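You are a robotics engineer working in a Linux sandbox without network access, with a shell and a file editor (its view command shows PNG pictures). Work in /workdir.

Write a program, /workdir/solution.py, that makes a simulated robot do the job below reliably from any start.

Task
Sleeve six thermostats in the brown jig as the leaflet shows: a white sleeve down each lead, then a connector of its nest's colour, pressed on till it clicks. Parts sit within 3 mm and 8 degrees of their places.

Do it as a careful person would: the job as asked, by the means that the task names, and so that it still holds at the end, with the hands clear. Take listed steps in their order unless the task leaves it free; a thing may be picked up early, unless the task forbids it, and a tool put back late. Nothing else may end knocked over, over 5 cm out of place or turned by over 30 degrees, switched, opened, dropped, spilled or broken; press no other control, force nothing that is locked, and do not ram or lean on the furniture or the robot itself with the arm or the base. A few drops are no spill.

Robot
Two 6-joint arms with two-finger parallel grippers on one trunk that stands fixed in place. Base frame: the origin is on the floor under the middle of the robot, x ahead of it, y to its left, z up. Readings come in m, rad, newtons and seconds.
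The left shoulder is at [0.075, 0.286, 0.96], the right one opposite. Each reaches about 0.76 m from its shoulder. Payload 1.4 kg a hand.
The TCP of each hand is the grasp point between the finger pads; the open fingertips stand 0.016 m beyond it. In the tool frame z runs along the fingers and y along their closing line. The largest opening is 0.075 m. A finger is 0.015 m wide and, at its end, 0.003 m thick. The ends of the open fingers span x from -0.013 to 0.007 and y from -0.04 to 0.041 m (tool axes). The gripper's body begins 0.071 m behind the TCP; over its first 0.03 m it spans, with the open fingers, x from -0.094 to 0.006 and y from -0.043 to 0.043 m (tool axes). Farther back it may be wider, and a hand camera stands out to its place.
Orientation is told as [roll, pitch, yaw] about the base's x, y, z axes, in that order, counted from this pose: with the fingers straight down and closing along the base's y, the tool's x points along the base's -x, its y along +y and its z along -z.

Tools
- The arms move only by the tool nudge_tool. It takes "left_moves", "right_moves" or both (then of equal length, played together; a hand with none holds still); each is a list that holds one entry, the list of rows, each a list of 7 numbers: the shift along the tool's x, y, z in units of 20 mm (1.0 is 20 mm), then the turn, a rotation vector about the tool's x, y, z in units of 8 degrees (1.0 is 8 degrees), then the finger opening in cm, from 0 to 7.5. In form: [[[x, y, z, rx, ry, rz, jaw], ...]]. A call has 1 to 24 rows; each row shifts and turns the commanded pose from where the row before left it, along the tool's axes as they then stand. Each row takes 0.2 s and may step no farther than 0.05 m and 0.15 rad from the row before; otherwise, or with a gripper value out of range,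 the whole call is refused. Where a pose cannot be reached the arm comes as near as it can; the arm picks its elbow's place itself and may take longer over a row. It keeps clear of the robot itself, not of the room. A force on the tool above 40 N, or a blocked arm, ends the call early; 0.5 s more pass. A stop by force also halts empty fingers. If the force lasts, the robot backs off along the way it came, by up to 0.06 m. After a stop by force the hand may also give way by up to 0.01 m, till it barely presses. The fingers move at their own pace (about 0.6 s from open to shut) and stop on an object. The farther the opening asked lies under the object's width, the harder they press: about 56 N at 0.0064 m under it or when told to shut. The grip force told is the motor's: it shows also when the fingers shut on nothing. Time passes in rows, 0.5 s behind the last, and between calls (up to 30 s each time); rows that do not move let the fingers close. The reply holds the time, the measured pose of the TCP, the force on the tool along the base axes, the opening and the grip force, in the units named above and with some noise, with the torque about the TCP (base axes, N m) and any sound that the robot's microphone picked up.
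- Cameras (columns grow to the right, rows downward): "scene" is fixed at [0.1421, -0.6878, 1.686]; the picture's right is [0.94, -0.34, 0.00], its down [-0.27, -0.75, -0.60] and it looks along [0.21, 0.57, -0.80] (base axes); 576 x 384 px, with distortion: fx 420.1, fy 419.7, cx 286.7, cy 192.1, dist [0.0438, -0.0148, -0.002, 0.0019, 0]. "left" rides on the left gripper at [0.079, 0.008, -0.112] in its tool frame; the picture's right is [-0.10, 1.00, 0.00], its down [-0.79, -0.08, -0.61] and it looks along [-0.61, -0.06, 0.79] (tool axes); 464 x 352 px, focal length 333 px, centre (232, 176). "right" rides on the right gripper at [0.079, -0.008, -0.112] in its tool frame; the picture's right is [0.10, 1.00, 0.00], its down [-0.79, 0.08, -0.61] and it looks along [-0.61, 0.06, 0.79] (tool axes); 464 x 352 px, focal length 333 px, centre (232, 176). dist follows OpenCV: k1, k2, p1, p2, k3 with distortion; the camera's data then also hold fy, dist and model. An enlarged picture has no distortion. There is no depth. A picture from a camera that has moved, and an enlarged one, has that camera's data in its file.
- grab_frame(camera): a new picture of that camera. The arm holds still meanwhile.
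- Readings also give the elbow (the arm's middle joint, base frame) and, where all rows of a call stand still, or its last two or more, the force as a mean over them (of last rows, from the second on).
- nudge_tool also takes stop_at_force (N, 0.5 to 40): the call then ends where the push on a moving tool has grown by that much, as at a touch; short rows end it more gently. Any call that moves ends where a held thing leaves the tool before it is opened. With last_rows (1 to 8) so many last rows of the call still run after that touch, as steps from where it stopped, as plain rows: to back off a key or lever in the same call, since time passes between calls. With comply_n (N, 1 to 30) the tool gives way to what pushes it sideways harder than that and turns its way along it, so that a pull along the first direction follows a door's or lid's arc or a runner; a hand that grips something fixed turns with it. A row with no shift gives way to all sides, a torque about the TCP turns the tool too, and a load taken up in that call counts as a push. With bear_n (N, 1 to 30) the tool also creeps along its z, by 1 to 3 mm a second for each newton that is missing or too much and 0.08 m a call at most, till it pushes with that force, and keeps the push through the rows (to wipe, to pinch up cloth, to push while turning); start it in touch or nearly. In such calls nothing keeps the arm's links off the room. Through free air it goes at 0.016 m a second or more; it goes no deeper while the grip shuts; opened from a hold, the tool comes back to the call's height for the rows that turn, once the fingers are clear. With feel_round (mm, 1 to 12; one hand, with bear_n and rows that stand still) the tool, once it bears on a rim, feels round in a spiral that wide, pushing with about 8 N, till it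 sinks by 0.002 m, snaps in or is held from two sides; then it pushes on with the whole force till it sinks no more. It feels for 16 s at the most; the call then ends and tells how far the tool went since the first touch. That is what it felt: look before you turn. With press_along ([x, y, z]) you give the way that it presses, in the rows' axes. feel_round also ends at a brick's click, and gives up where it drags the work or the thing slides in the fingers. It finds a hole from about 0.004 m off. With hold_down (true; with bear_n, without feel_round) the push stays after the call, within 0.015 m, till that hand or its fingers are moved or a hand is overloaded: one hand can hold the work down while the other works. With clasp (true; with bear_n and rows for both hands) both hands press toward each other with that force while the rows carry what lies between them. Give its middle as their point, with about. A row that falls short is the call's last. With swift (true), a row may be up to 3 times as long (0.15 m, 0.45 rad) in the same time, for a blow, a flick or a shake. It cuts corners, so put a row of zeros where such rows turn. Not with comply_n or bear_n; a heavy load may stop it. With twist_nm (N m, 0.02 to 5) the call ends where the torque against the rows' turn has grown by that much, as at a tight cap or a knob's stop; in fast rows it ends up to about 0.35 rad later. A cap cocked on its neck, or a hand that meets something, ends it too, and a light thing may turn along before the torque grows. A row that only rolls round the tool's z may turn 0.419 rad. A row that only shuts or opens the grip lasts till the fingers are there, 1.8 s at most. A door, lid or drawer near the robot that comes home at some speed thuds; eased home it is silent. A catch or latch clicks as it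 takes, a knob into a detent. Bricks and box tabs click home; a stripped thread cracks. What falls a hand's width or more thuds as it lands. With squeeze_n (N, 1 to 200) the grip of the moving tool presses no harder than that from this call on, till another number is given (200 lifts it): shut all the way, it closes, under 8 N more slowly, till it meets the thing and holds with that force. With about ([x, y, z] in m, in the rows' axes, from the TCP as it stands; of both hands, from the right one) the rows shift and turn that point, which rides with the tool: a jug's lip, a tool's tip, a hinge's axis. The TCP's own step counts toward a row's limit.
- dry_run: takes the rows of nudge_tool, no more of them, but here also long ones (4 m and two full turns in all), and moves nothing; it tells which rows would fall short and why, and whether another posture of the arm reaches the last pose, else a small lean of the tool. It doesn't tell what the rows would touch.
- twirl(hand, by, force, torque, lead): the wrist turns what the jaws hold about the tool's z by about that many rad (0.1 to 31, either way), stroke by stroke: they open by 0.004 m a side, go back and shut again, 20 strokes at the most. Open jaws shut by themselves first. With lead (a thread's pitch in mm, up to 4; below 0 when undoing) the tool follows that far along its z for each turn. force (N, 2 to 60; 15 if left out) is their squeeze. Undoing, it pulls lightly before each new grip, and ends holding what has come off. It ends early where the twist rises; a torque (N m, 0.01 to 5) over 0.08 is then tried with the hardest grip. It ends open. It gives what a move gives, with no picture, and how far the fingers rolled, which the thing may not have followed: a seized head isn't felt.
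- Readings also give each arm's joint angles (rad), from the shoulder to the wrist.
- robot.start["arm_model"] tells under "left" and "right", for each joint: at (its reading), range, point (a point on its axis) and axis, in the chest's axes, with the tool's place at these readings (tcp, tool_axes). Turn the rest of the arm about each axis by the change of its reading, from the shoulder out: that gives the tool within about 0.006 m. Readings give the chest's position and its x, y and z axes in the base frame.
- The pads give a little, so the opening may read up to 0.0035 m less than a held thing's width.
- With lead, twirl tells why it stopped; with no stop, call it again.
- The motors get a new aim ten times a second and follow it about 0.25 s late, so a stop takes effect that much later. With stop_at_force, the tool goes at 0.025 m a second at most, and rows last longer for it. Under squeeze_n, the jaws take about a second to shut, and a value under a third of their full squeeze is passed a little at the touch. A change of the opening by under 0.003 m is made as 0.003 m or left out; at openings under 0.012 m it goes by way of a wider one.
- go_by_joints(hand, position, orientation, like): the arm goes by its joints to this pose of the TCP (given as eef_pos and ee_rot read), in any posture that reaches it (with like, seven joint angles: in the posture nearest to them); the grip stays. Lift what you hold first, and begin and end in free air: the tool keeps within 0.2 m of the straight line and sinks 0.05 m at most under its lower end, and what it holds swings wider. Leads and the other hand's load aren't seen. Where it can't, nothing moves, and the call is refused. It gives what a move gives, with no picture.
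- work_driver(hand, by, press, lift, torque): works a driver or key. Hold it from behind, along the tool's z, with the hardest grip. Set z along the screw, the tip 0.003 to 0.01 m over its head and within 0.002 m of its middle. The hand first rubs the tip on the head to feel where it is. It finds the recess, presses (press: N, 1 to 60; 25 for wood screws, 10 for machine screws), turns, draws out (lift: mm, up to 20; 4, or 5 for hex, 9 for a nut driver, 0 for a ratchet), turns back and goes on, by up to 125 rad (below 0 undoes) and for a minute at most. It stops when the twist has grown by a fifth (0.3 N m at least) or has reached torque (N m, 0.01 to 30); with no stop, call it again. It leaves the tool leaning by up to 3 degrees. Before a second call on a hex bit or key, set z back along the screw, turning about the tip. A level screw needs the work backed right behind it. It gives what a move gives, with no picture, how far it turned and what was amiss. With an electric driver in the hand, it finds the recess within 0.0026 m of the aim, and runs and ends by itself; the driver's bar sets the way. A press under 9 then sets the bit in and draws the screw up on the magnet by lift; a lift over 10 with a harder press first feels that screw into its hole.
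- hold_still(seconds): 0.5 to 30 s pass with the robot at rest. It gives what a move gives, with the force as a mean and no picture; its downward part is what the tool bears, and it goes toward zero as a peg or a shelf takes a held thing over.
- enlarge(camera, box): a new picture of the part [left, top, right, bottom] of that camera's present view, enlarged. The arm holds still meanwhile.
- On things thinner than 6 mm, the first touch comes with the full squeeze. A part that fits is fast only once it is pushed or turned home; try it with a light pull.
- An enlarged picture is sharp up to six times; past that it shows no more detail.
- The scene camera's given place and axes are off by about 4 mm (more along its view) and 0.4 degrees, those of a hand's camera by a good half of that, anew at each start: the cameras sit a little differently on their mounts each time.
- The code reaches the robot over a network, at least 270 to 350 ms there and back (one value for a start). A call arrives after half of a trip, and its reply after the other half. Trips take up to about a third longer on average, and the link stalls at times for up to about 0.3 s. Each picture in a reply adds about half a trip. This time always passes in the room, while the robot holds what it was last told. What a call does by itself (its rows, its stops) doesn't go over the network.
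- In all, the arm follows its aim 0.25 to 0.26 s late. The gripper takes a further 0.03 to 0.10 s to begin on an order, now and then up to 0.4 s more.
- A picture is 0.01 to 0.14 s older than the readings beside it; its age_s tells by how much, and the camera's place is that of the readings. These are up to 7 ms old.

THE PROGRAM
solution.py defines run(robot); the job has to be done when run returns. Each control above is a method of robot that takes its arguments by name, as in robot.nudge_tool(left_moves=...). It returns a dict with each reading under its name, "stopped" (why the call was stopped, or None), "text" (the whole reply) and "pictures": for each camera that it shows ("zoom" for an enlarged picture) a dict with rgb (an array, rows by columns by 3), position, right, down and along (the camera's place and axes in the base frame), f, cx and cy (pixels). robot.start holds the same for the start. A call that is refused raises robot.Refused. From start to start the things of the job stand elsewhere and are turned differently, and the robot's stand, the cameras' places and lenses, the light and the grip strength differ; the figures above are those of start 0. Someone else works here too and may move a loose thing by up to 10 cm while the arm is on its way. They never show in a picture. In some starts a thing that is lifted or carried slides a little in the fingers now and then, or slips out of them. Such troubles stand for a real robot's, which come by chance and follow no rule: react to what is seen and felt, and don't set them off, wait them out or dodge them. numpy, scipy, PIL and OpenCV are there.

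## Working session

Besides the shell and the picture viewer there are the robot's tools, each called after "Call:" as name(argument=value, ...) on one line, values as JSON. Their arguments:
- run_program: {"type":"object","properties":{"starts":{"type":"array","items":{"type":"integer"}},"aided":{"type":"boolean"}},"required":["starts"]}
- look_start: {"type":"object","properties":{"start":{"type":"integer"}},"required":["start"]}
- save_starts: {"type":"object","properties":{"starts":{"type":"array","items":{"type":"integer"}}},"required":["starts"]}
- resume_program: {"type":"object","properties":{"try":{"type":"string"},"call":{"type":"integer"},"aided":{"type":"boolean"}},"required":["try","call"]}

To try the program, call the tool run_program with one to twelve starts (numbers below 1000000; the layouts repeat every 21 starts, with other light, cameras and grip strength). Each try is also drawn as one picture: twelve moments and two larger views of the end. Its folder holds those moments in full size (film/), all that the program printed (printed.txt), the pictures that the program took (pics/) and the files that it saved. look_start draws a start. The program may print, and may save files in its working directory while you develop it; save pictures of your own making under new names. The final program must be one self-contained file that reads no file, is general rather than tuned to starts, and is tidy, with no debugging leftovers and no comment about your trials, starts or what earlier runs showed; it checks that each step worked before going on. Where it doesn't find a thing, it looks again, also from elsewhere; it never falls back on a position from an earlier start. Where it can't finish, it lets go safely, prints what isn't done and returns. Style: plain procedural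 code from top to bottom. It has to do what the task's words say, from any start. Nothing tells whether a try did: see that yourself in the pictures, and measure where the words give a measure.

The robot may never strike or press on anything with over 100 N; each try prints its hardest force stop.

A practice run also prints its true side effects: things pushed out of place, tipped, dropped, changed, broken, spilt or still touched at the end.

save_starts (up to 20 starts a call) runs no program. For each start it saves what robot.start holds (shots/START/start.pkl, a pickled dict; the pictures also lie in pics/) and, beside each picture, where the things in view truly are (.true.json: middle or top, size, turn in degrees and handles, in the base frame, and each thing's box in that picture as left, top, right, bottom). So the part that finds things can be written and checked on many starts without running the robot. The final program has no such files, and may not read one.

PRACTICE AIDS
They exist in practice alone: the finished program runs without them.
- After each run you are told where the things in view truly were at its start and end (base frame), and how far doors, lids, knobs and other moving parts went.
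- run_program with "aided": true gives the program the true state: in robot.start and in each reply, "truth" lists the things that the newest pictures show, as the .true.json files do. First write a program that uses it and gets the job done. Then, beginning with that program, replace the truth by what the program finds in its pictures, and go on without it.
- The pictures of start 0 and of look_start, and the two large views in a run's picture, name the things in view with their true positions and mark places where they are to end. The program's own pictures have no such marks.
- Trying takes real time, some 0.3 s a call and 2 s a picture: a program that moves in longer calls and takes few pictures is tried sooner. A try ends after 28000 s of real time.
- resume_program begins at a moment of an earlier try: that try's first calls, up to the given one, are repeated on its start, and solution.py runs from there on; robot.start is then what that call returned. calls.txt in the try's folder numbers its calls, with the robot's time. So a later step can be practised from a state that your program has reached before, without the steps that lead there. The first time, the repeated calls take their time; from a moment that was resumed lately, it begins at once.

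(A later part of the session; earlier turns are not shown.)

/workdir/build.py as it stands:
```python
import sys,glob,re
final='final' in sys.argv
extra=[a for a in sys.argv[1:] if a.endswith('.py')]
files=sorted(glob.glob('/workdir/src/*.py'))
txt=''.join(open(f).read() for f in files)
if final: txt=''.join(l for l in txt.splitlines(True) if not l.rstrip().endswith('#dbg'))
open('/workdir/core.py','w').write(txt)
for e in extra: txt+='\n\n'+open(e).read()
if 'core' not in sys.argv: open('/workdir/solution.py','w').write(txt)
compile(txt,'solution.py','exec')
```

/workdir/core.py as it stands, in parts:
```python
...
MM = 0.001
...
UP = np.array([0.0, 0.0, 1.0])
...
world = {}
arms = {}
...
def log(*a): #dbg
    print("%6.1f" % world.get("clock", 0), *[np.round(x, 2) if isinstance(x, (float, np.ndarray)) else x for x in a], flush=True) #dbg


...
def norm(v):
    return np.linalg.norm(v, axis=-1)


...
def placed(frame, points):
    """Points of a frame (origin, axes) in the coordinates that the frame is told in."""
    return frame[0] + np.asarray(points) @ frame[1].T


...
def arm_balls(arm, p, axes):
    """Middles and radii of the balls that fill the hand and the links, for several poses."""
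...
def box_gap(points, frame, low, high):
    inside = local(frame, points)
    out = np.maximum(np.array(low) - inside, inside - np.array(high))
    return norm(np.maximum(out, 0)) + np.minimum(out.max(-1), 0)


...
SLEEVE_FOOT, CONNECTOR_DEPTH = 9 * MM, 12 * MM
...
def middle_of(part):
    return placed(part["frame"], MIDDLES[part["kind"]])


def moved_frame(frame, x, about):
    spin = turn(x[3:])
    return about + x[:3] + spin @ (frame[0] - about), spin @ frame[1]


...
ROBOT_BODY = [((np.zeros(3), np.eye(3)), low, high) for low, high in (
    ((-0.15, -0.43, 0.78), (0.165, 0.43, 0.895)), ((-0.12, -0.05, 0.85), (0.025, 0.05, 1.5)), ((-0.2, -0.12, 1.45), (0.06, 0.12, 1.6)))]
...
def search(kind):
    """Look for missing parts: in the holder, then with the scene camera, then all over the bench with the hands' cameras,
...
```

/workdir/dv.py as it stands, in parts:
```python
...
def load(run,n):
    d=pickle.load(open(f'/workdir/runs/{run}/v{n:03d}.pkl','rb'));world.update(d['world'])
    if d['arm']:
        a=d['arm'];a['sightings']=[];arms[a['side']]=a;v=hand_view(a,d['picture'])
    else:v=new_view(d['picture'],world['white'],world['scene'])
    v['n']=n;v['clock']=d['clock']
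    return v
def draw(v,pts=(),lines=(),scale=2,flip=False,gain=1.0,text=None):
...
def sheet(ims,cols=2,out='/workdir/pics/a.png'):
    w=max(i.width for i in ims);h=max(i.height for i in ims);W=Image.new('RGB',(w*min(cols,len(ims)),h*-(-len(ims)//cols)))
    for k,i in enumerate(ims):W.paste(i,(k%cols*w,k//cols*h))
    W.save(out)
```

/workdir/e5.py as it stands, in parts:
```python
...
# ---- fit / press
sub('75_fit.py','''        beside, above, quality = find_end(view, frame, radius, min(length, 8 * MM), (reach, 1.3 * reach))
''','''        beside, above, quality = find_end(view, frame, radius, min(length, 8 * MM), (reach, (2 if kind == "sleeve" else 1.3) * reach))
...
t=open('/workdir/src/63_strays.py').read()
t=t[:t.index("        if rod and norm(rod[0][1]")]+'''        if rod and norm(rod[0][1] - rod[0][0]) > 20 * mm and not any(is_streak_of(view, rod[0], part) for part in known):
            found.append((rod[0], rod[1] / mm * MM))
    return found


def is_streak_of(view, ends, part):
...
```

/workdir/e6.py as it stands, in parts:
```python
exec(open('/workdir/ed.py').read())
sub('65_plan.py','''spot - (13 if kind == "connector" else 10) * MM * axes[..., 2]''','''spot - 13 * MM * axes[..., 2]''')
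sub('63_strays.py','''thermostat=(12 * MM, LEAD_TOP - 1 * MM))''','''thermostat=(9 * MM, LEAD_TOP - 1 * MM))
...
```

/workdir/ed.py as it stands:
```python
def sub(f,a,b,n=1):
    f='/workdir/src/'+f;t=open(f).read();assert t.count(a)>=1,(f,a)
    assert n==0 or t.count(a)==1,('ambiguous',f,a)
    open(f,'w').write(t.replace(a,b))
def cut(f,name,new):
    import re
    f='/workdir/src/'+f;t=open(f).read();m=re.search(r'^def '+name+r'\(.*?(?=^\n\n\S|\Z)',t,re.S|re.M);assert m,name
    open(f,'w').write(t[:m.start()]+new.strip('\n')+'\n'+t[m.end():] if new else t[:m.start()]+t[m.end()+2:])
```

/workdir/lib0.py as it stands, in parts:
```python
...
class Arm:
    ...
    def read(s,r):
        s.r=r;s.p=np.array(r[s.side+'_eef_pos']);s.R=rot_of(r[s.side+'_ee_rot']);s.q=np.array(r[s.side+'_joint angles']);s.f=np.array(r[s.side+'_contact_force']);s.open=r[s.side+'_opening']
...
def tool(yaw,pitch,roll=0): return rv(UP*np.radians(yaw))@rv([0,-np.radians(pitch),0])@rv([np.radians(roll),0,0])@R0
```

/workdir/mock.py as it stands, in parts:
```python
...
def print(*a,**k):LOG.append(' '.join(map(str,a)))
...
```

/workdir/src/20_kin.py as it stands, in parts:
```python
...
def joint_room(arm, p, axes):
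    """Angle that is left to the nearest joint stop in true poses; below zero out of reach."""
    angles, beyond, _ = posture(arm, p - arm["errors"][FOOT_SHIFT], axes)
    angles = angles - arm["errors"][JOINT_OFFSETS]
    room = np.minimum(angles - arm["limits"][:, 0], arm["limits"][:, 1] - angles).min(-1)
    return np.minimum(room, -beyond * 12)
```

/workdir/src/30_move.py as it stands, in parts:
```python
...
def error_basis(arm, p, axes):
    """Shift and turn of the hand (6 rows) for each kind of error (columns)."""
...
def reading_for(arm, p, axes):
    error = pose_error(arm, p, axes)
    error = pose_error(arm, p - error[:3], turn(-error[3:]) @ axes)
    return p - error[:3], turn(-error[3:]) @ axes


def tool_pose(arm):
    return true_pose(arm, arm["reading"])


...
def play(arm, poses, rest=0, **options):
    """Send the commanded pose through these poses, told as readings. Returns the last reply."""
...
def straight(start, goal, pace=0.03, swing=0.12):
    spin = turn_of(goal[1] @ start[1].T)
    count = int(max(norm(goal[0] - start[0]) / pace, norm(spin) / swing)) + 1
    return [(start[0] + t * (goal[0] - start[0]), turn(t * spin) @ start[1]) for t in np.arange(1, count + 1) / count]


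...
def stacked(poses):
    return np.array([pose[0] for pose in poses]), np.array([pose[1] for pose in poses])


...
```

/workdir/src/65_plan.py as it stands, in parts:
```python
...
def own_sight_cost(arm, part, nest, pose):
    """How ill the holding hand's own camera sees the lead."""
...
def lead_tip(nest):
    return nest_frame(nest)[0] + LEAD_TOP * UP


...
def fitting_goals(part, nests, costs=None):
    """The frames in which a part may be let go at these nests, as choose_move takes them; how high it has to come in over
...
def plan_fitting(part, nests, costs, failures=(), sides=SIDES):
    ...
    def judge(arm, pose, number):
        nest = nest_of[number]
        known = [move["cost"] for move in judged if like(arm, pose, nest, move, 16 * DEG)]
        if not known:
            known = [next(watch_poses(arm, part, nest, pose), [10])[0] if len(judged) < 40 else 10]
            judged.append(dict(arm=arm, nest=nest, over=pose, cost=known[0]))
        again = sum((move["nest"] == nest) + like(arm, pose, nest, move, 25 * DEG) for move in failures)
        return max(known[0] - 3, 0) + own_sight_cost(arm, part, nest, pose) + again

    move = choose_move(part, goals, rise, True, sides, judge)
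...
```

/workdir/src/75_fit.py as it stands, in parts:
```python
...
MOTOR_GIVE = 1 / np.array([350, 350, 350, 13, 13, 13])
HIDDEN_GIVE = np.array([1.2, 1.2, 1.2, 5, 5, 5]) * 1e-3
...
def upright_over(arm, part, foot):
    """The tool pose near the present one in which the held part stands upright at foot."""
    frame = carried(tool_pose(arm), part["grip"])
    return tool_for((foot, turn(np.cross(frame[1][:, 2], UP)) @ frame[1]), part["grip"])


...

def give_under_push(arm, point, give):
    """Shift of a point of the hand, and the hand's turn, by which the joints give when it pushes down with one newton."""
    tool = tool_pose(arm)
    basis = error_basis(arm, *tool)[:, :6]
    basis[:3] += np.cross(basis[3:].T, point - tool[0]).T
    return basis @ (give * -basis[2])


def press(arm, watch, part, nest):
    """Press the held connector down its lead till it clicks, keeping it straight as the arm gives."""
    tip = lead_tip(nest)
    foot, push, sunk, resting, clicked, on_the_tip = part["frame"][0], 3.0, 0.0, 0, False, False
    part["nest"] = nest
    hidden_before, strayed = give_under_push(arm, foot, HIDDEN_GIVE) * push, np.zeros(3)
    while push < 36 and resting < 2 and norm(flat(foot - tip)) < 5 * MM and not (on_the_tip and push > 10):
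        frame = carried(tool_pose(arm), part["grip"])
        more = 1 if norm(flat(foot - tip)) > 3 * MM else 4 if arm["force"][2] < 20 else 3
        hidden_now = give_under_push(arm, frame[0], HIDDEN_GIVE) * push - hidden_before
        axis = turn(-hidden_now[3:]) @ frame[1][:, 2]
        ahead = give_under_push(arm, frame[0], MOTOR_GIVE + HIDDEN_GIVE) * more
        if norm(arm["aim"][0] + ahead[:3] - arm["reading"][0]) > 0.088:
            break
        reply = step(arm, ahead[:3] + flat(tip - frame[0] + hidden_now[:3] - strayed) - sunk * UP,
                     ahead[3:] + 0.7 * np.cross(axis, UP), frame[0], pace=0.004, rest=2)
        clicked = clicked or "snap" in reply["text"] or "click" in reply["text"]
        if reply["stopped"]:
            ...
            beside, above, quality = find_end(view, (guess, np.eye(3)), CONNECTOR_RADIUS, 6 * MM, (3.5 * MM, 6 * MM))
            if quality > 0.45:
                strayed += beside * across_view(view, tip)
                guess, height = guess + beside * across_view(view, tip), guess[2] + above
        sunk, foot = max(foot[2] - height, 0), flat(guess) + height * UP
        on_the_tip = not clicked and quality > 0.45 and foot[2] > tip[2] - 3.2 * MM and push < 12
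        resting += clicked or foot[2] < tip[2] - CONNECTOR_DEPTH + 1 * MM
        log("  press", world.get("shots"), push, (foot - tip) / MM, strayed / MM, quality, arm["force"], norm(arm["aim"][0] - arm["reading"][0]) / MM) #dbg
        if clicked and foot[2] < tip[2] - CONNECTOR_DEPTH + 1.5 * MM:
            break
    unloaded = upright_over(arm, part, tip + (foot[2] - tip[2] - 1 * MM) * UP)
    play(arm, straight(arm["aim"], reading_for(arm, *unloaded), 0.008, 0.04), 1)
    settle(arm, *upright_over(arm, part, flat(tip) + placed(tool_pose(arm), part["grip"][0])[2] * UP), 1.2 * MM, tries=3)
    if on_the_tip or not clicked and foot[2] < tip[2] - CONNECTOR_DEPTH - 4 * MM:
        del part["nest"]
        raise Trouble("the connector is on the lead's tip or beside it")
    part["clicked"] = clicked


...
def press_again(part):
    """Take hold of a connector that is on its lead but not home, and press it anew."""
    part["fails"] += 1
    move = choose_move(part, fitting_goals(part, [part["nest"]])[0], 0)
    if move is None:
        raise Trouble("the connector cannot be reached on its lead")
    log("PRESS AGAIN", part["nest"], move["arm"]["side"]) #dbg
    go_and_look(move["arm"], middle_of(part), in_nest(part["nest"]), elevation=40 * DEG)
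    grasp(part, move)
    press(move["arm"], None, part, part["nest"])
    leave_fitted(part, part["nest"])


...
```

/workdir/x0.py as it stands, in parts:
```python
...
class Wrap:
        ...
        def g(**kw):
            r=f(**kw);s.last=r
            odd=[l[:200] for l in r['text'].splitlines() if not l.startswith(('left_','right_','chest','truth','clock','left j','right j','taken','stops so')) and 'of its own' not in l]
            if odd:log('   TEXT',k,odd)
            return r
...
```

```bash
cd /workdir; cat > e9.py <<'E'
exec(open('/workdir/ed.py').read())
cut('75_fit.py','give_under_push','''
def give_under_push(arm, tool, point, give):
    """Shift of a point of the hand, and the hand's turn, by which the joints give when it pushes down with one newton."""
    basis = error_basis(arm, *tool)[:, :6]
    basis[:3] += np.cross(basis[3:].T, point - tool[0]).T
    return basis @ (give * -basis[2])


def pressing_cost(arm, tool, nest):
    """What speaks against pressing a connector home in this pose: the command has to lead the soft arm by far, and it can
    pass neither into the robot's body nor beyond a joint's stop."""
    aim = moved_frame(tool, 26 * give_under_push(arm, tool, lead_tip(nest), MOTOR_GIVE + HIDDEN_GIVE), lead_tip(nest))
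    middles, radii = arm_balls(arm, *stacked([reading_for(arm, *aim)]))
    return 8 * any(np.any(box_gap(middles[0], *box) < radii) for box in ROBOT_BODY) + 3 * (joint_room(arm, *aim) < 0)


def take_push_off(arm, unloaded):
    """Bring the command back to the hand after a press; the hand must not rise beyond this pose and draw the work along."""
    for pose in straight(arm["aim"], reading_for(arm, *unloaded), 0.008, 0.04):
        play(arm, [pose], 1)
        if tool_pose(arm)[0][2] > unloaded[0][2] + 1.5 * MM and arm["force"][2] < 3:
            log("  unloaded early", norm(arm["aim"][0] - arm["reading"][0]) / MM) #dbg
            arm["aim"] = arm["reading"]
            return
''')
sub('75_fit.py','give_under_push(arm, foot, ','give_under_push(arm, tool_pose(arm), foot, ',0)
sub('75_fit.py','give_under_push(arm, frame[0], ','give_under_push(arm, tool_pose(arm), frame[0], ',0)
sub('75_fit.py','''        guess = placed(tool_pose(arm), part["grip"][0]) - give_under_push(arm, tool_pose(arm), foot, HIDDEN_GIVE)[:3] * push + hidden_before[:3]
''','''        hidden_now = give_under_push(arm, tool_pose(arm), foot, HIDDEN_GIVE) * push - hidden_before
        guess = placed(tool_pose(arm), part["grip"][0]) - hidden_now[:3]
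''')
sub('75_fit.py','''        if clicked and foot[2] < tip[2] - CONNECTOR_DEPTH + 1.5 * MM:
            break
    unloaded = upright_over(arm, part, tip + (foot[2] - tip[2] - 1 * MM) * UP)
    play(arm, straight(arm["aim"], reading_for(arm, *unloaded), 0.008, 0.04), 1)
''','''        if clicked and foot[2] < tip[2] - CONNECTOR_DEPTH + 1.5 * MM or "out of reach" in reply["text"]:
            break
    take_push_off(arm, upright_over(arm, part, tip + (foot[2] - tip[2] - 1 * MM) * UP))
''')
sub('75_fit.py','''fitting_goals(part, [part["nest"]])[0], 0)
''','''fitting_goals(part, [part["nest"]])[0], 0,
                       judge=lambda arm, pose, _: pressing_cost(arm, pose, part["nest"]))
''')
sub('65_plan.py','''        return max(known[0] - 3, 0) + own_sight_cost(arm, part, nest, pose) + again
''','''        pressing = pressing_cost(arm, (pose[0] - rise * UP, pose[1]), nest) if part["kind"] == "connector" else 0
        return max(known[0] - 3, 0) + own_sight_cost(arm, part, nest, pose) + pressing + again
''')
E
python3 e9.py; python3 build.py core >/dev/null; cat > t27.py <<'E'
exec(open('/workdir/dv.py').read())
import glob,re
for d in sorted(glob.glob('runs/03[68]_*')):
    run=d[5:];w,a=pickle.load(open(d+'/end.pkl','rb'));arms.update(a);out=[];last=None
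    for l in open(d+'/log.txt'):
        m=re.search(r'  press (\d+) 7.0',l)
        if not m:continue
        v=load(run,int(m[1])-2)
        try:part=[p for p in world['parts'] if p.get('held')][0]
        except IndexError:continue
        A=arms[part['held']]
        if v['arm'] is not A:continue
        nest=min(range(6),key=lambda n:norm(lead_tip(n)-tool_pose(A)[0]));t=tool_pose(A);t=(t[0]-8*MM*UP,t[1])
        aim = moved_frame(t, 26 * give_under_push(A, t, lead_tip(nest), MOTOR_GIVE + HIDDEN_GIVE), lead_tip(nest))
        out.append('%d(%.2f)'%(pressing_cost(A,t,nest),joint_room(A,*aim)))
    print(run[-4:],*out)
E
python3 t27.py
```

```text
1001 0(0.52) 0(0.57) 0(0.55) 0(0.58) 0(1.08) 0(0.68)
1002 0(0.29) 0(0.31) 0(0.37) 8(0.26) 0(0.35) 8(0.39)
1003 0(0.60) 0(0.52) 0(0.54) 0(0.62) 0(0.43)
1004 0(0.51) 0(0.35) 0(0.52) 0(0.55) 0(0.32) 8(0.23)
1005 0(0.18) 0(0.71) 0(0.52) 0(0.57) 0(0.47) 0(0.50)
1006 0(0.61) 0(0.58) 0(0.55) 0(1.11) 0(0.60) 0(0.55)
1007 0(0.53) 0(0.58) 0(0.61) 0(0.86) 0(0.58) 0(0.67)
1008 0(0.54) 0(0.57) 0(0.89) 0(0.47) 0(0.52) 0(0.57)
1009 0(0.70) 0(0.55) 0(0.57) 0(0.55) 0(0.51) 0(0.51)
1010 0(0.57) 0(0.61) 0(0.64) 0(0.64) 0(0.63) 0(0.59)
1011 0(0.48) 0(0.55) 0(0.28) 0(0.59) 0(0.54) 0(0.73)
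1012 0(0.58) 0(0.53) 0(0.46) 0(0.48) 0(0.54) 0(0.84)
1013 0(0.56) 0(0.54) 0(0.57) 0(0.79) 0(0.60) 0(0.59)
1014 0(0.32) 0(0.50) 8(0.35) 8(0.37) 8(0.29)
1015 0(0.43) 0(0.38) 0(0.52) 8(0.09) 8(0.24) 0(0.09)
1016 0(0.57) 0(0.57) 0(0.40) 0(0.48) 0(0.37) 0(0.48)
1017 0(0.57) 0(0.63) 0(0.58)
1018 0(0.53) 0(0.55) 0(0.49) 0(0.44) 0(0.53) 0(0.85)
1019 0(0.44) 8(0.21) 0(0.54) 0(0.19) 11(-0.01)
1020 0(0.54) 0(0.74) 0(0.95) 0(0.62) 0(0.82) 0(0.56)
1021 0(0.53) 0(1.06) 0(0.49) 0(0.49) 0(0.52) 0(0.55)
1024 0(0.82) 0(0.51) 0(0.54) 0(0.54) 0(0.42)
```

```bash
cd /workdir; cat > t27.py <<'E'
exec(open('/workdir/dv.py').read())
import glob,re
for d in ['runs/036_start1002','runs/036_start1004','runs/038_start1014','runs/038_start1015','runs/038_start1019']:
    run=d[5:];w,a=pickle.load(open(d+'/end.pkl','rb'));arms.update(a);out=[];last=None
    L=open(d+'/log.txt').read().splitlines()
    for k,l in enumerate(L):
        m=re.search(r'  press (\d+) 7.0',l)
        if not m:continue
        v=load(run,int(m[1])-2)
        try:part=[p for p in world['parts'] if p.get('held')][0]
        except IndexError:continue
        A=arms[part['held']]
        if v['arm'] is not A:continue
        seq=[];body=None
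        for q in L[k:]:
            if "robot's body" in q and body is None:body=seq[-1]
            if '  press ' in q:seq.append(float(q.split()[3]))
            elif 'TEXT' not in q and ' end ' not in q:break
        nest=min(range(6),key=lambda n:norm(lead_tip(n)-tool_pose(A)[0]));t=tool_pose(A);t=(t[0]-8*MM*UP,t[1])
        def gap(F):
            aim = moved_frame(t, F * give_under_push(A, t, lead_tip(nest), MOTOR_GIVE + HIDDEN_GIVE), lead_tip(nest))
            mi,r=arm_balls(A,*stacked([reading_for(A,*aim)]));g=box_gap(mi[0],*ROBOT_BODY[0])-r;i=g.argmin()
            return round(g[i]*1000),i,np.round(mi[0][i]*1000)
        if gap(26)[0]<10:print(run[-4:],nest,'push',seq[-1],'body',body,gap(0),gap(seq[-1]),gap(26)[0])
E
python3 t27.py; grep "robot's body" runs/036_start1004/log.txt runs/035_start7/log.txt | cut -c1-60,140-260
```

```text
1002 3 push 15.0 body None (37, np.int64(26), array([ 223., -236.,  862.])) (5, np.int64(26), array([ 191., -232.,  856.])) -15
1002 5 push 15.0 body None (7, np.int64(3), array([ 168., -450.,  912.])) (5, np.int64(3), array([ 158., -453.,  901.])) 1
1002 4 push 15.0 body None (11, np.int64(3), array([ 194., -420.,  902.])) (-1, np.int64(3), array([ 183., -421.,  888.])) -8
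1004 5 push 35.0 body 11.0 (8, np.int64(26), array([ 190., -445.,  822.])) (-25, np.int64(26), array([ 129., -426.,  805.])) -20
1014 2 push 15.0 body None (47, np.int64(26), array([ 227., -456.,  811.])) (13, np.int64(26), array([ 197., -442.,  803.])) -8
1014 5 push 15.0 body None (21, np.int64(3), array([ 192., -459.,  901.])) (6, np.int64(3), array([ 181., -449.,  888.])) -3
1014 3 push 20.0 body None (21, np.int64(26), array([ 185., -467.,  813.])) (-4, np.int64(26), array([ 150., -447.,  806.])) -10
1015 4 push 15.0 body None (31, np.int64(28), array([ 223., -226.,  932.])) (16, np.int64(26), array([ 202., -238.,  785.])) -2
1015 5 push 15.0 body None (15, np.int64(26), array([ 148., -466.,  835.])) (4, np.int64(3), array([ 188., -396.,  886.])) -4
1019 3 push 31.0 body 15.0 (13, np.int64(28), array([ 186., -454.,  935.])) (-13, np.int64(26), array([ 151., -438.,  784.])) -12
1019 4 push 12.0 body None (35, np.int64(29), array([ 243., -152.,  925.])) (27, np.int64(30), array([ 224., -108.,  930.])) -45
runs/036_start1004/log.txt:2238.7    TEXT nudge_tool ["rightld meet the robot's body; short by 0.003 m and 0.017 rad)"]
runs/036_start1004/log.txt:2240.4    TEXT nudge_tool ["rightld meet the robot's body; short by 0.003 m and 0.017 rad)"]
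runs/036_start1004/log.txt:2241.9    TEXT nudge_tool ["rightld meet the robot's body; short by 0.003 m and 0.017 rad)"]
runs/036_start1004/log.txt:2243.3    TEXT nudge_tool ["rightld meet the robot's body; short by 0.003 m and 0.017 rad)"]
runs/036_start1004/log.txt:2244.8    TEXT nudge_tool ["rightld meet the robot's body; short by 0.004 m and 0.017 rad)"]
runs/036_start1004/log.txt:2246.3    TEXT nudge_tool ["rightld meet the robot's body; short by 0.004 m and 0.017 rad)"]
runs/035_start7/log.txt:2453.2    TEXT nudge_tool ["right had meet the robot's body; short by 0.009 m and 0.105 rad)"]
runs/035_start7/log.txt:2458.4    TEXT nudge_tool ["right hameet the robot's body; short by 0.009 m and 0.122 rad)"]
runs/035_start7/log.txt:2459.4    TEXT nudge_tool ["right hameet the robot's body; short by 0.008 m and 0.122 rad)"]
runs/035_start7/log.txt:2460.4    TEXT nudge_tool ["right hameet the robot's body; short by 0.007 m and 0.122 rad)"]
```

```bash
cd /workdir; cat > e9.py <<'E'
exec(open('/workdir/ed.py').read())
cut('75_fit.py','pressing_cost','''
def pressing_cost(arm, tool, nest):
    """What speaks against pressing a connector home in this pose: the command has to lead the soft arm by far, and it can
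    pass neither into the robot's body nor beyond a joint's stop."""
    give = give_under_push(arm, tool, lead_tip(nest), MOTOR_GIVE + HIDDEN_GIVE)
    aims = [moved_frame(tool, push * give, lead_tip(nest)) for push in (14, 20, 26)]
    middles, radii = arm_balls(arm, *stacked([reading_for(arm, *aim) for aim in aims]))
    gaps = np.min([box_gap(middles, *box) - radii for box in ROBOT_BODY], (0, 2))
    return ((gaps < 0) | (joint_room(arm, *stacked(aims)) < 0)) @ (3, 2, 1)
''')
E
python3 e9.py; awk '$1+0>=60 && $1+0<=345' runs/038_start1019/log.txt | grep -v "either\|lower\|located\|true up" | cut -c1-190 | head -80; cat src/62_survey.py
```

```text
  78.2 CHECKPOINT thermostat
  78.2 SEARCH connector
 158.1 TROUBLE: no free way for the right arm
 158.1 TROUBLE: no free way for the right arm
 158.1 TROUBLE: no free way for the right arm
 181.0 TROUBLE: no free way for the right arm
 181.0 TROUBLE: no free way for the right arm
 203.5 examined connector blue [ 361.51 -238.31  744.5 ] 128.97 0.0 0.93
 209.1 examined connector yellow [ 211.99 -384.47  744.5 ] 25.13 0.0 0.91
 213.6 examined connector yellow [ 212.29 -384.29  744.5 ] 24.82 0.0 0.91
 213.6 TAKE connector yellow right cost 3.2 pitch -22.5 grip [-14.78  -3.14  10.97] 20.0
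 223.7   line up 52  0.0
 223.7 TROUBLE: the connector is not between the fingers
 233.0 gone connector yellow [ 212.29 -384.29  744.5 ]
 233.0 TROUBLE: a connector is no longer where it was
 239.1 examined connector yellow [ 224.75 -364.72  744.5 ] 57.48 0.0 0.98
 245.6 TROUBLE: a connector does not show where it should
 251.1 TROUBLE: a connector does not show where it should
 251.1 SEARCH connector
 281.1 gone thermostat yellow [ 307.81 -185.6   747.  ]
 281.1 TROUBLE: a connector does not show where it should
 281.1 SEARCH thermostat
 298.6 TROUBLE: a connector does not show where it should
 298.6 SEARCH connector
 320.4 TROUBLE: a connector does not show where it should
 330.1 gone thermostat yellow [ 307.72 -185.61  747.  ]
 330.1 TROUBLE: a connector does not show where it should
 330.1 SEARCH thermostat
 334.8 SEARCH connector


# ---------------------------------------------------------------- finding the parts

# The job lies within this part of the jig's frame; to the left of NEIGHBOUR another job's things begin.
WORK_AREA = np.array([(-0.325, -0.53), (0.39, 0.5)])
NEIGHBOUR = 0.43
# The axes of a connector or a sleeve that lies along x, and of a thermostat that does.
LYING = turn([0, 90 * DEG, 0])
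FALLEN = LYING @ yawed(90 * DEG)


def loose(*kinds):
    return [part for part in world["parts"] if part["kind"] in kinds and not part.get("held") and "nest" not in part]


def forget(part):
    world["parts"] = [other for other in world["parts"] if other is not part]
    world["forgotten"].append(part)


def take_in(part):
    """Add a part to the known ones. If it was known at this place before, what went wrong with it then is kept."""
    for old in world["forgotten"]:
        if old["kind"] == part["kind"] and norm(middle_of(old) - middle_of(part)) < 15 * MM and stands(old) == stands(part):
            part.update({key: old[key] for key in ("fails", "hitches", "tried", "sights") if key in old})
    world["parts"].append(part)


def in_work_area(point):
    inside = local(world["jig"], point)[..., :2]
    return np.all((inside > WORK_AREA[0]) & (inside < WORK_AREA[1]), -1)


def behind_something(eye, point):
    """Whether the line of sight to a point passes through the leaflet or the robot's stand."""
    line = point + np.linspace(0.01, 1, 150)[:, None] * (eye - point)
    return any(box_gap(line, *box).min() < 3 * MM for box in world["screens"])


def resting_place(view, pixel, height):
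    """Where a thing is that shows at this pixel and is so high over what it lies on."""
    for level in (HOLDER_TOP, JIG_TOP):
        point = on_level(view, pixel, level + height)
        if support_under(point) == level:
            return point
    return on_level(view, pixel, TABLE + height)


def resting_parts(view, pixel, colour):
    """All the ways in which a part of this colour may rest so that its middle shows at the pixel."""
    yaws = yawed(np.arange(0, 360, 15) * DEG)
    ways = [("connector", CONNECTOR_RADIUS, axes) for axes in yaws[:12] @ LYING] + [("connector", 10 * MM, np.eye(3))]
    if colour == "yellow":
        ways += [("thermostat", 7 * MM, axes) for axes in yaws[:12]]
    return [dict(kind=kind, colour=colour, frame=(resting_place(view, pixel, height) - axes @ MIDDLES[kind], axes))
            for kind, height, axes in ways]


def lead_shows(view, part):
    low, high = (placed(part["frame"], height * UP) for height in (14 * MM, 80 * MM))
    return find_rod(view, low, high, LEAD_RADIUS, 3 * MM, 3 * MM)[2]


def explain(view, pixel, colour, extent):
    """The parts that make up a patch of colour of about this extent, roughly."""
    guesses = resting_parts(view, pixel, colour)
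    patch = cut_patch(view, guesses[0], extent + 8 * MM, 1500)
    if patch is None or patch["level"] < 0.2:
        return []
    weights, found = patch["weights"].copy(), []
    stamps = [paint(patch, guess["kind"], guess["frame"]).astype(np.float32) for guess in guesses]
    anchor = np.clip(project(patch, middle_of(guesses[0])).round(), 0, np.array(weights.shape[::-1]) - 1).astype(int)
    while len(found) < 3 and np.sum(patch["image"] * weights > 0.5) > (90 if found else 30) * (patch["scale"] * MM) ** 2:
        evidence, options = ((2 * patch["image"] - 1) * weights).astype(np.float32), {}
        for guess, stamp in zip(guesses, stamps):
            gain = cv2.filter2D(evidence, -1, stamp, anchor=tuple(anchor.tolist()), borderType=cv2.BORDER_CONSTANT)
            if guess["kind"] == "connector" and stands(guess):
                gain -= 0.1 * stamp.sum()
            if gain.max() > options.get(guess["kind"], dict(gain=-np.inf))["gain"]:
                shift = np.array(np.unravel_index(gain.argmax(), gain.shape)[::-1]) - anchor
                height = middle_of(guess)[2] - support_under(middle_of(guess))
                middle = resting_place(patch, project(patch, middle_of(guess)) + shift, height)
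                frame = (guess["frame"][0] + middle - middle_of(guess), guess["frame"][1])
                options[guess["kind"]] = dict(guess, frame=frame, gain=gain.max(), match=gain.max() / stamp.sum())
        part = options["connector"]
        if colour == "yellow":
            # Brass is a much duller yellow than the connectors' plastic; a thermostat is also larger and has a lead.
            tone = np.percentile(patch["strength"][patch["image"] * weights > 0.25], 90)
            size = np.clip(options["thermostat"]["gain"] / max(part["gain"], 1), 0.5, 1.5)
            lead = lead_shows(view, options["thermostat"])
            if tone - 0.5 * size - 0.15 * (lead > 0.75) < 0.26:
                part = dict(options["thermostat"], lead=lead)
        if part["match"] < 0.3:
            break
        found.append(part)
        cover = paint(patch, part["kind"], part["frame"])
        weights *= cv2.dilate(cover, np.ones((3, 3), np.uint8), iterations=int(1.5 * MM * patch["scale"]) + 1) < 0.3
    return [part for part in found if local(world["jig"], middle_of(part))[1] < NEIGHBOUR or part.get("lead", 0) > 0.6]


def off_settled_parts(view, colour):
    """Weights that leave out the parts of this colour that are fitted, and the brass of fallen thermostats."""
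    free = view["free"].copy()
    for part in world["parts"]:
        if part.get("colour") == colour and not part.get("held") and ("nest" in part or not shows_colour(part)):
            half = (7, 7, 15) if part["kind"] == "connector" else (18, 18, 12)
            blank_out(free, view, placed(part["frame"], MIDDLES[part["kind"]] + block(*((-x, x) for x in half))))
    return free


def parts_in(view, colours=COLOURS):
    """The loose thermostats and connectors that a picture shows."""
    found = []
    for colour in colours:
        free = off_settled_parts(view, colour)
        mask = view[colour] * off_dots(dict(view, free=free), colour) > 0.5
        labels, count = ndimage.label(ndimage.binary_dilation(mask, iterations=2))
        for label in range(1, count + 1):
            pixels = np.argwhere((labels == label) & mask)[:, ::-1]
            point = resting_place(view, pixels.mean(0), 6 * MM)
            scale = pixels_per_metre(view, point)
            if (len(pixels) < 10 or not 40 < len(pixels) / (scale * MM) ** 2 < 900 or not in_work_area(point)
                    or not in_picture(view, pixels).all() or behind_something(view["pose"][0], point)
                    or unit(view["pose"][0] - point)[2] < 0.4):
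                continue
            alone = dict(view, free=free * ((labels == label) | (labels == 0)) * np.maximum(off_steps(view, point), mask))
            found += explain(alone, pixels.mean(0), colour, norm(pixels - pixels.mean(0)).max() / scale)
    return found


def behind_an_arm(view, point):
    balls = np.vstack([balls_of(arm, tool_pose(arm), arm["opening"]) for arm in arms.values() if arm is not view["arm"]])
    return blocked(view["pose"][0], point, balls + [0, 0, 0, 0.02]).any()


def in_plain_view(view, part):
    middle = middle_of(part)
    wide, near = (project(view, middle + grid([-size, 0, size], [-size, 0, size])) for size in (22 * MM, 8 * MM))
    free = off_dots(dict(view, free=off_settled_parts(view, part["colour"])), part["colour"])
    return (in_picture(view, wide).all() and sample(view["free"], wide).min() > 0.5 and sample(free, near).min() > 0.5
            and not hidden(view["pose"][0], middle, [part]).any() and not behind_an_arm(view, middle)
            and pixels_per_metre(view, middle) > 650 and unit(view["pose"][0] - middle)[2] > 0.5)


def looks_bare(view, part):
    """Whether there is neither the colour of a part where it should be, nor anything that glints."""
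    spots = project(view, middle_of(part) + grid(*[np.linspace(-10, 10, 15) * MM] * 2))
    around = project(view, middle_of(part) + edge_ring((0, 0, 0), 25 * MM, 30)[:, 0])
    glint = sample(view["grey"], spots) > 1.5 * np.median(sample(view["grey"], around)) + 10
    return np.mean(glint | (sample(view[part["colour"]], spots) > 0.5)) < 0.06


def update_parts(view):
    """Bring what is known of the loose parts in line with a picture."""
    found = parts_in(view)
    known = [part for part in loose(*KINDS) if shows_colour(part)]
    pairs = [(norm(flat(middle_of(old) - middle_of(new))), i, j) for i, old in enumerate(known) for j, new in enumerate(found)
             if old["colour"] == new["colour"]]
    olds, news = set(range(len(known))), set(range(len(found)))
    for distance, i, j in sorted(pairs):
        if i in olds and j in news and distance < 20 * MM:
            olds.remove(i)
            news.remove(j)
            old, detail = known[i], pixels_per_metre(view, middle_of(known[i]))
            if detail > old["detail"] or (distance > 8 * MM and view["arm"] and in_plain_view(view, old)):
                old.update(found[j], detail=detail, examined=None)
    for i in olds:
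        if in_plain_view(view, known[i]) and looks_bare(view, known[i]):
            log("gone", known[i]["kind"], known[i]["colour"], middle_of(known[i]) * 1000) #dbg
            forget(known[i])
    for j in news:
        take_in(dict(found[j], detail=pixels_per_metre(view, middle_of(found[j]))))


def survey():
    """Look over the whole bench with the scene camera, piece by piece. Returns the pictures."""
    for arm in arms.values():
        park(arm)
    whole = camera_of(None)
    places = placed(world["jig"], grid(*(np.arange(low, high, 0.03) for low, high in WORK_AREA.T), TABLE - JIG_TOP)).reshape(-1, 3)
    pixels = project(whole, places)
    open_ = in_picture(whole, pixels, 8) & [not behind_something(whole["pose"][0], place) for place in places]
    covers = np.all(abs(pixels[:, None] - pixels) < np.array(whole["rgb"].shape[1::-1]) / 6 - 12, -1)
    views = []
    while (covers & open_).sum(1).max() > 3:
        best = (covers & open_).sum(1).argmax()
        views.append(look(None, places[best], 3))
        update_parts(views[-1])
        open_ &= ~covers[best]
    return views


def best_eye(target, spare=(), unlike=(), elevation=70 * DEG):
    """The arm that gets a view of a place best."""
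    return min(arms.values(), key=lambda arm: (view_for(arm, target, spare, unlike, elevation=elevation) or [99])[0]
               + 4 * norm(target - arm["base"]))


def go_and_look(arm, target, spare=(), unlike=(), margin=0.015, elevation=70 * DEG):
    """Bring a hand's camera over a place and take in what it shows. Returns the picture."""
    arm["jaw"] = max(arm["jaw"], 0.03)
    choice = view_for(arm, target, spare, unlike, margin, elevation)
    if choice is None:
        raise Trouble("the %s hand cannot look there" % arm["side"])
    travel(arm, *choice[1])
    view = look(arm)
    locate_camera(view, 2 * DEG if len(arm["sightings"]) > 1 else 4 * DEG if arm["sightings"] else 7 * DEG)
    if arm["sightings"]:
        update_parts(view)
    return view


def reversed_frame(part):
    foot, axes = part["frame"]
    if part["kind"] == "thermostat":
        return foot, axes @ yawed(np.pi)
    return 2 * middle_of(part) - foot, axes @ turn([0, np.pi, 0])


def pin_shows(view, frame):
    """How much the place of a connector's pin stands out from what lies beside it (0 to 1)."""
    line = placed(frame, np.linspace(22, 24.5, 6)[:, None] * MM * UP)
    side = across_view(view, line[0], frame[1][:, 2])
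    left, middle, right = (np.log(sample(view["rgb"], project(view, line[:, None] + np.array(offsets)[:, None] * MM * side)) + 15)
                           for offsets in ((-4, -3.5, -3), (-1, 0, 1), (3, 3.5, 4)))
    return ramp(np.minimum(norm(middle - left), norm(middle - right)).mean(), 0.1, 0.7)


def fit_either_way(views, part, ways, reach=3 * MM):
    """Fit a part both ways round. Returns the better frame, how well it fits, and by how much it is better."""
    fits = [fit_part(views, part, ways, reach)]
    fits.append(fit_part(views, dict(part, frame=reversed_frame(dict(part, frame=fits[0][0]))), ways, 2 * MM))
    scores = [quality + (part["kind"] == "connector") * 0.15 * np.mean([pin_shows(view, frame) for view in views])
              for frame, quality in fits]
    log("  either", [view["n"] for view in views], part["kind"], np.array([f[1] for f in fits]), np.array(scores)) #dbg
    return *fits[int(scores[1] > scores[0])], abs(scores[1] - scores[0])


def doubt_part(part, complaint):
    """Give up on a look at a part; the second time in a row, give up on its being there."""
    part["unseen"] = part.get("unseen", 0) + 1
    if part["unseen"] > 1:
        forget(part)
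    raise Trouble("a %s %s" % (part["kind"], complaint))


def sights_to_avoid(part):
    return part.get("sights", [])[-2:] if part.get("fails", 0) + part.get("hitches", 0) > 1 else []


def note_sight(part, view):
    part["sights"] = part.get("sights", []) + [unit(middle_of(part) - view["pose"][0])]


def close_up(arm, part, unlike):
    """An enlarged picture of a loose part from above, and the part as it roughly shows there."""
    note_sight(part, go_and_look(arm, middle_of(part), [part], unlike))
    if not any(part is other for other in world["parts"]):
        raise Trouble("a %s is no longer where it was" % part["kind"])
    view = look_closely(arm, middle_of(part), 0.1)
    found = [other for other in parts_in(view, [part["colour"]]) if norm(middle_of(other) - middle_of(part)) < 25 * MM]
    if not found:
        doubt_part(part, "does not show where it should")
    return view, min(found, key=lambda other: norm(middle_of(other) - middle_of(part)))


def near_a_step(point):
    return any(box_gap(point, frame, low, np.add(high, 0.1 * UP)) < 15 * MM for frame, low, high in world["supports"])


def examine(arm, part):
    """Find exactly how a loose thermostat or connector lies."""
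    view, rough = close_up(arm, part, sights_to_avoid(part))
    views, ways = [view], ON_LEVEL
    sights = [unit(middle_of(rough) - view["pose"][0])]
    if rough["kind"] == "connector" and not stands(rough) and near_a_step(middle_of(rough)):
        second, other = close_up(arm, part, sights)
        sights.append(unit(middle_of(other) - second["pose"][0]))
        squares = [np.eye(3) - np.outer(sight, sight) for sight in sights]
        middle = np.linalg.solve(sum(squares), squares[0] @ view["pose"][0] + squares[1] @ second["pose"][0])
        if support_under(middle) == JIG_TOP and middle[2] > TABLE + 9 * MM:
            views = [view, second]
            ways = freedom(5 * MM * np.eye(3), 0.2 * rough["frame"][1].T[:2])
        else:
            level = HOLDER_TOP if middle[2] > TABLE + 15 * MM else TABLE
            middle = on_level(view, project(view, middle_of(rough)), level + CONNECTOR_RADIUS)
        rough["frame"] = (rough["frame"][0] + middle - middle_of(rough), rough["frame"][1])
    frame, quality, _ = fit_either_way([unhidden(one, part) for one in views], rough, ways)
    part.update(kind=rough["kind"], frame=frame, detail=pixels_per_metre(view, frame[0]))
    log("examined", part["kind"], part["colour"], middle_of(part) * 1000, heading(frame[1][:, 0 if stands(part) else 2]) / DEG, frame[1][2, 2], quality) #dbg
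    if quality < 0.55:
        doubt_part(part, "could not be made out")
    part.update(unseen=0, examined=arm["side"])


def sleeve_in(hole):
    return dict(kind="sleeve", hole=hole, frame=(placed(world["holder"], hole - HOLE_DEPTH * UP), world["holder"][1]))


def recount_sleeves():
    """Look from three sides whether a sleeve has dropped back into one of the holder's empty holes."""
    middle = placed(world["holder"], HOLDER_SLEEVES.mean(0) + 20 * MM * UP)
    sights, shows = [], []
    for _ in range(3):
        arm = best_eye(middle, loose("sleeve"), sights, 55 * DEG)
        sights.append(unit(middle - go_and_look(arm, middle, loose("sleeve"), sights, elevation=55 * DEG)["pose"][0]))
        view = look_closely(arm, middle, 0.2)
        shows.append([find_rod(view, *placed(world["holder"], hole + np.outer((5, 45), MM * UP)), SLEEVE_RADIUS, 4 * MM, 2 * MM)[2]
                      for hole in HOLDER_SLEEVES])
    log("recount", np.array(shows).ravel()) #dbg
    for hole, qualities in zip(HOLDER_SLEEVES, np.transpose(shows)):
        known = any(norm(middle_of(part) - middle_of(sleeve_in(hole))) < 15 * MM for part in loose("sleeve"))
        if not known and np.sum(qualities > 0.7) > 1 and qualities[qualities > 0].min() > 0.55:
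            take_in(sleeve_in(hole))


def examine_holder(arm, sleeve):
    """Find the holder anew as this hand's camera has it, and with it the sleeves that stand in it."""
    holder = world["holder"]
    go_and_look(arm, holder[0], loose("sleeve"), sights_to_avoid(sleeve))
    view = look_closely(arm, holder[0], 0.24)
    note_sight(sleeve, view)
    x, share = fit_level(view, HOLDER_EDGES, np.r_[holder[0][:2], heading(holder[1][:, 0])], HOLDER_TOP, (16, 8, 4, 2, 2))
    log("holder", view["n"], (x[:2] - holder[0][:2]) / MM, share) #dbg
    if share > 0.4:
        holder = level_frame(x, HOLDER_TOP)
    for part in loose("sleeve"):
        if "hole" in part:
            part["frame"] = (placed(holder, part["hole"] - HOLE_DEPTH * UP), holder[1])
    sleeve["examined"] = arm["side"]
```

```bash
cd /workdir; grep -n "def pressing_cost" -A9 src/75_fit.py | cut -c1-150; grep -n "hemmed_in" src/*.py | cut -c1-140; cat runs/038_start1019/printed.txt | cut -c1-200 | tail -5; tail -3 runs/038_start1019/log.txt | cut -c1-250; cat > t27.py <<'E'
exec(open('/workdir/dv.py').read())
run='038_start1019'
w,a=pickle.load(open(f'runs/{run}/end.pkl','rb'));arms.update(a)
print(w['colours'],w['jig'][0])
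for name,W in (('first',pickle.load(open(f'runs/{run}/thermostat.pkl','rb'))[0]),('conn',pickle.load(open(f'runs/{run}/connector.pkl','rb'))[0]),('end',w)):
    print(name,[(p['colour'],np.round(middle_of(p)*1000).astype(int).tolist(),p.get('nest')) for p in W['parts'] if p['kind']=='connector'])
print('forgotten',[(p['kind'][0],p.get('colour','')[:1],np.round(middle_of(p)*1000).astype(int).tolist()) for p in w['forgotten']])
E
python3 t27.py; ls shots | head -40
```

```text
200:def pressing_cost(arm, tool, nest):
201-    """What speaks against pressing a connector home in this pose: the command has to lead the soft arm by far, and it can
202-    pass neither into the robot's body nor beyond a joint's stop."""
203-    give = give_under_push(arm, tool, lead_tip(nest), MOTOR_GIVE + HIDDEN_GIVE)
204-    aims = [moved_frame(tool, push * give, lead_tip(nest)) for push in (14, 20, 26)]
205-    middles, radii = arm_balls(arm, *stacked([reading_for(arm, *aim) for aim in aims]))
206-    gaps = np.min([box_gap(middles, *box) - radii for box in ROBOT_BODY], (0, 2))
207-    return ((gaps < 0) | (joint_room(arm, *stacked(aims)) < 0)) @ (3, 2, 1)
208-
209-
src/20_kin.py:18:               hemmed_in=0, shift=np.zeros(3), white=np.ones(3))
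src/30_move.py:211:                arm.update(parked=0, hemmed_in=0)
src/30_move.py:215:    arm["hemmed_in"] += 1
src/30_move.py:217:    if arm["hemmed_in"] > 1 and lowest_point(arm, *here)[0] < CRUISE - 0.01:
cpu 315 nests [3, 3, 3, 3, 3, 2] good 16 troubles 26 lost 0 amiss 12 clock 3282 aside 3
3274.5 TROUBLE: the right arm did not get to its goal
A step failed: the right arm did not get to its goal
Not done: nest 4: connector not rightly fitted; nest 6: connector missing
['red', 'blue', 'yellow', 'blue', 'red', 'yellow'] [ 0.34 -0.35  0.75]
first [('red', [357, -591, 744], None), ('yellow', [211, -383, 744], None), ('yellow', [225, -363, 744], None), ('blue', [382, -523, 744], None), ('blue', [362, -238, 744], None)]
conn [('red', [359, -589, 744], None), ('yellow', [225, -365, 744], None), ('blue', [382, -522, 744], None), ('blue', [362, -238, 744], None), ('red', [29, -543, 744], None), ('yellow', [148, -388, 744], None)]
end [('red', [428, -268, 843], np.int64(0)), ('yellow', [361, -336, 843], np.int64(2)), ('blue', [394, -302, 842], np.int64(1)), ('red', [293, -404, 842], np.int64(4)), ('yellow', [147, -388, 744], None), ('blue', [327, -370, 847], np.int64(3))]
forgotten [('c', 'y', [212, -384, 744]), ('c', 'y', [146, -389, 744]), ('t', 'y', [308, -186, 747]), ('c', 'y', [146, -389, 744]), ('t', 'y', [308, -186, 747]), ('c', 'y', [146, -388, 744]), ('c', 'y', [148, -388, 744]), ('c', 'b', [382, -483, 744]), ('c', 'b', [457, -509, 750]), ('c', 'b', [314, -518, 744]), ('c', 'b', [348, -492, 744]), ('c', 'b', [417, -471, 744]), ('c', 'b', [301, -528, 744]), ('c', 'b', [327, -370, 841]), ('c', 'b', [454, -271, 764]), ('c', 'y', [504, -453, 744]), ('c', 'b', [571, -388, 744]), ('c', 'b', [439, -498, 750]), ('c', 'b', [469, -536, 744]), ('c', 'y', [476, -424, 750]), ('c',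 'b', [535, -364, 750]), ('c', 'b', [536, -238, 744]), ('c', 'y', [478, -427, 750]), ('c', 'b', [429, -494, 750]), ('c', 'b', [465, -523, 744]), ('c', 'b', [531, -369, 750]), ('c', 'b', [575, -381, 744]), ('c', 'y', [516, -446, 744]), ('c', 'r', [586, -313, 750]), ('c', 'r', [634, -317, 744])]
0
1
10
11
12
13
14
15
16
17
18
19
2
3
4
5
6
7
8
9
```

```bash
cd /workdir; ls shots/11 shots/11/pics; python3 - <<'E'
import json,glob
seen={}
for f in glob.glob('/workdir/shots/11/**/*.true.json',recursive=True):
    d=json.load(open(f))
    L=d if isinstance(d,list) else d.get('things',d)
    for t in L:
        if isinstance(t,dict) and 'connector' in t.get('name',''):seen[(t['name'],tuple(t.get('centre',t.get('middle',[]))))]=1
for k in seen:print(k)
E
python3 - <<'E'
exec(open('/workdir/dv.py').read())
run='038_start1019'
w,a=pickle.load(open(f'/workdir/runs/{run}/end.pkl','rb'));arms.update(a)
ims=[]
for n in (1,52,54,56,58,60):
    try:v=load(run,n)
    except Exception as e:print(e);continue
    ims.append(draw(v,pts=[(np.array([[0.148,-0.388,0.7445],[0.212,-0.384,0.7445],[0.225,-0.365,0.7445]]),(255,0,255))],scale=1 if v['arm'] else 0.8,flip=bool(v['arm']),text='%d t=%d'%(n,v['clock'])))
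sheet(ims,3)
E
```

```text
shots/11:
pics
start.pkl

shots/11/pics:
000_left.json
000_left.png
000_left.true.json
000_right.json
000_right.png
000_right.true.json
000_scene.json
000_scene.png
000_scene.true.json
('red connector', (0.356, -0.574, 0.745))
('blue connector', (0.359, -0.226, 0.745))
('yellow connector', (0.226, -0.351, 0.745))
('blue connector', (0.382, -0.515, 0.745))
```

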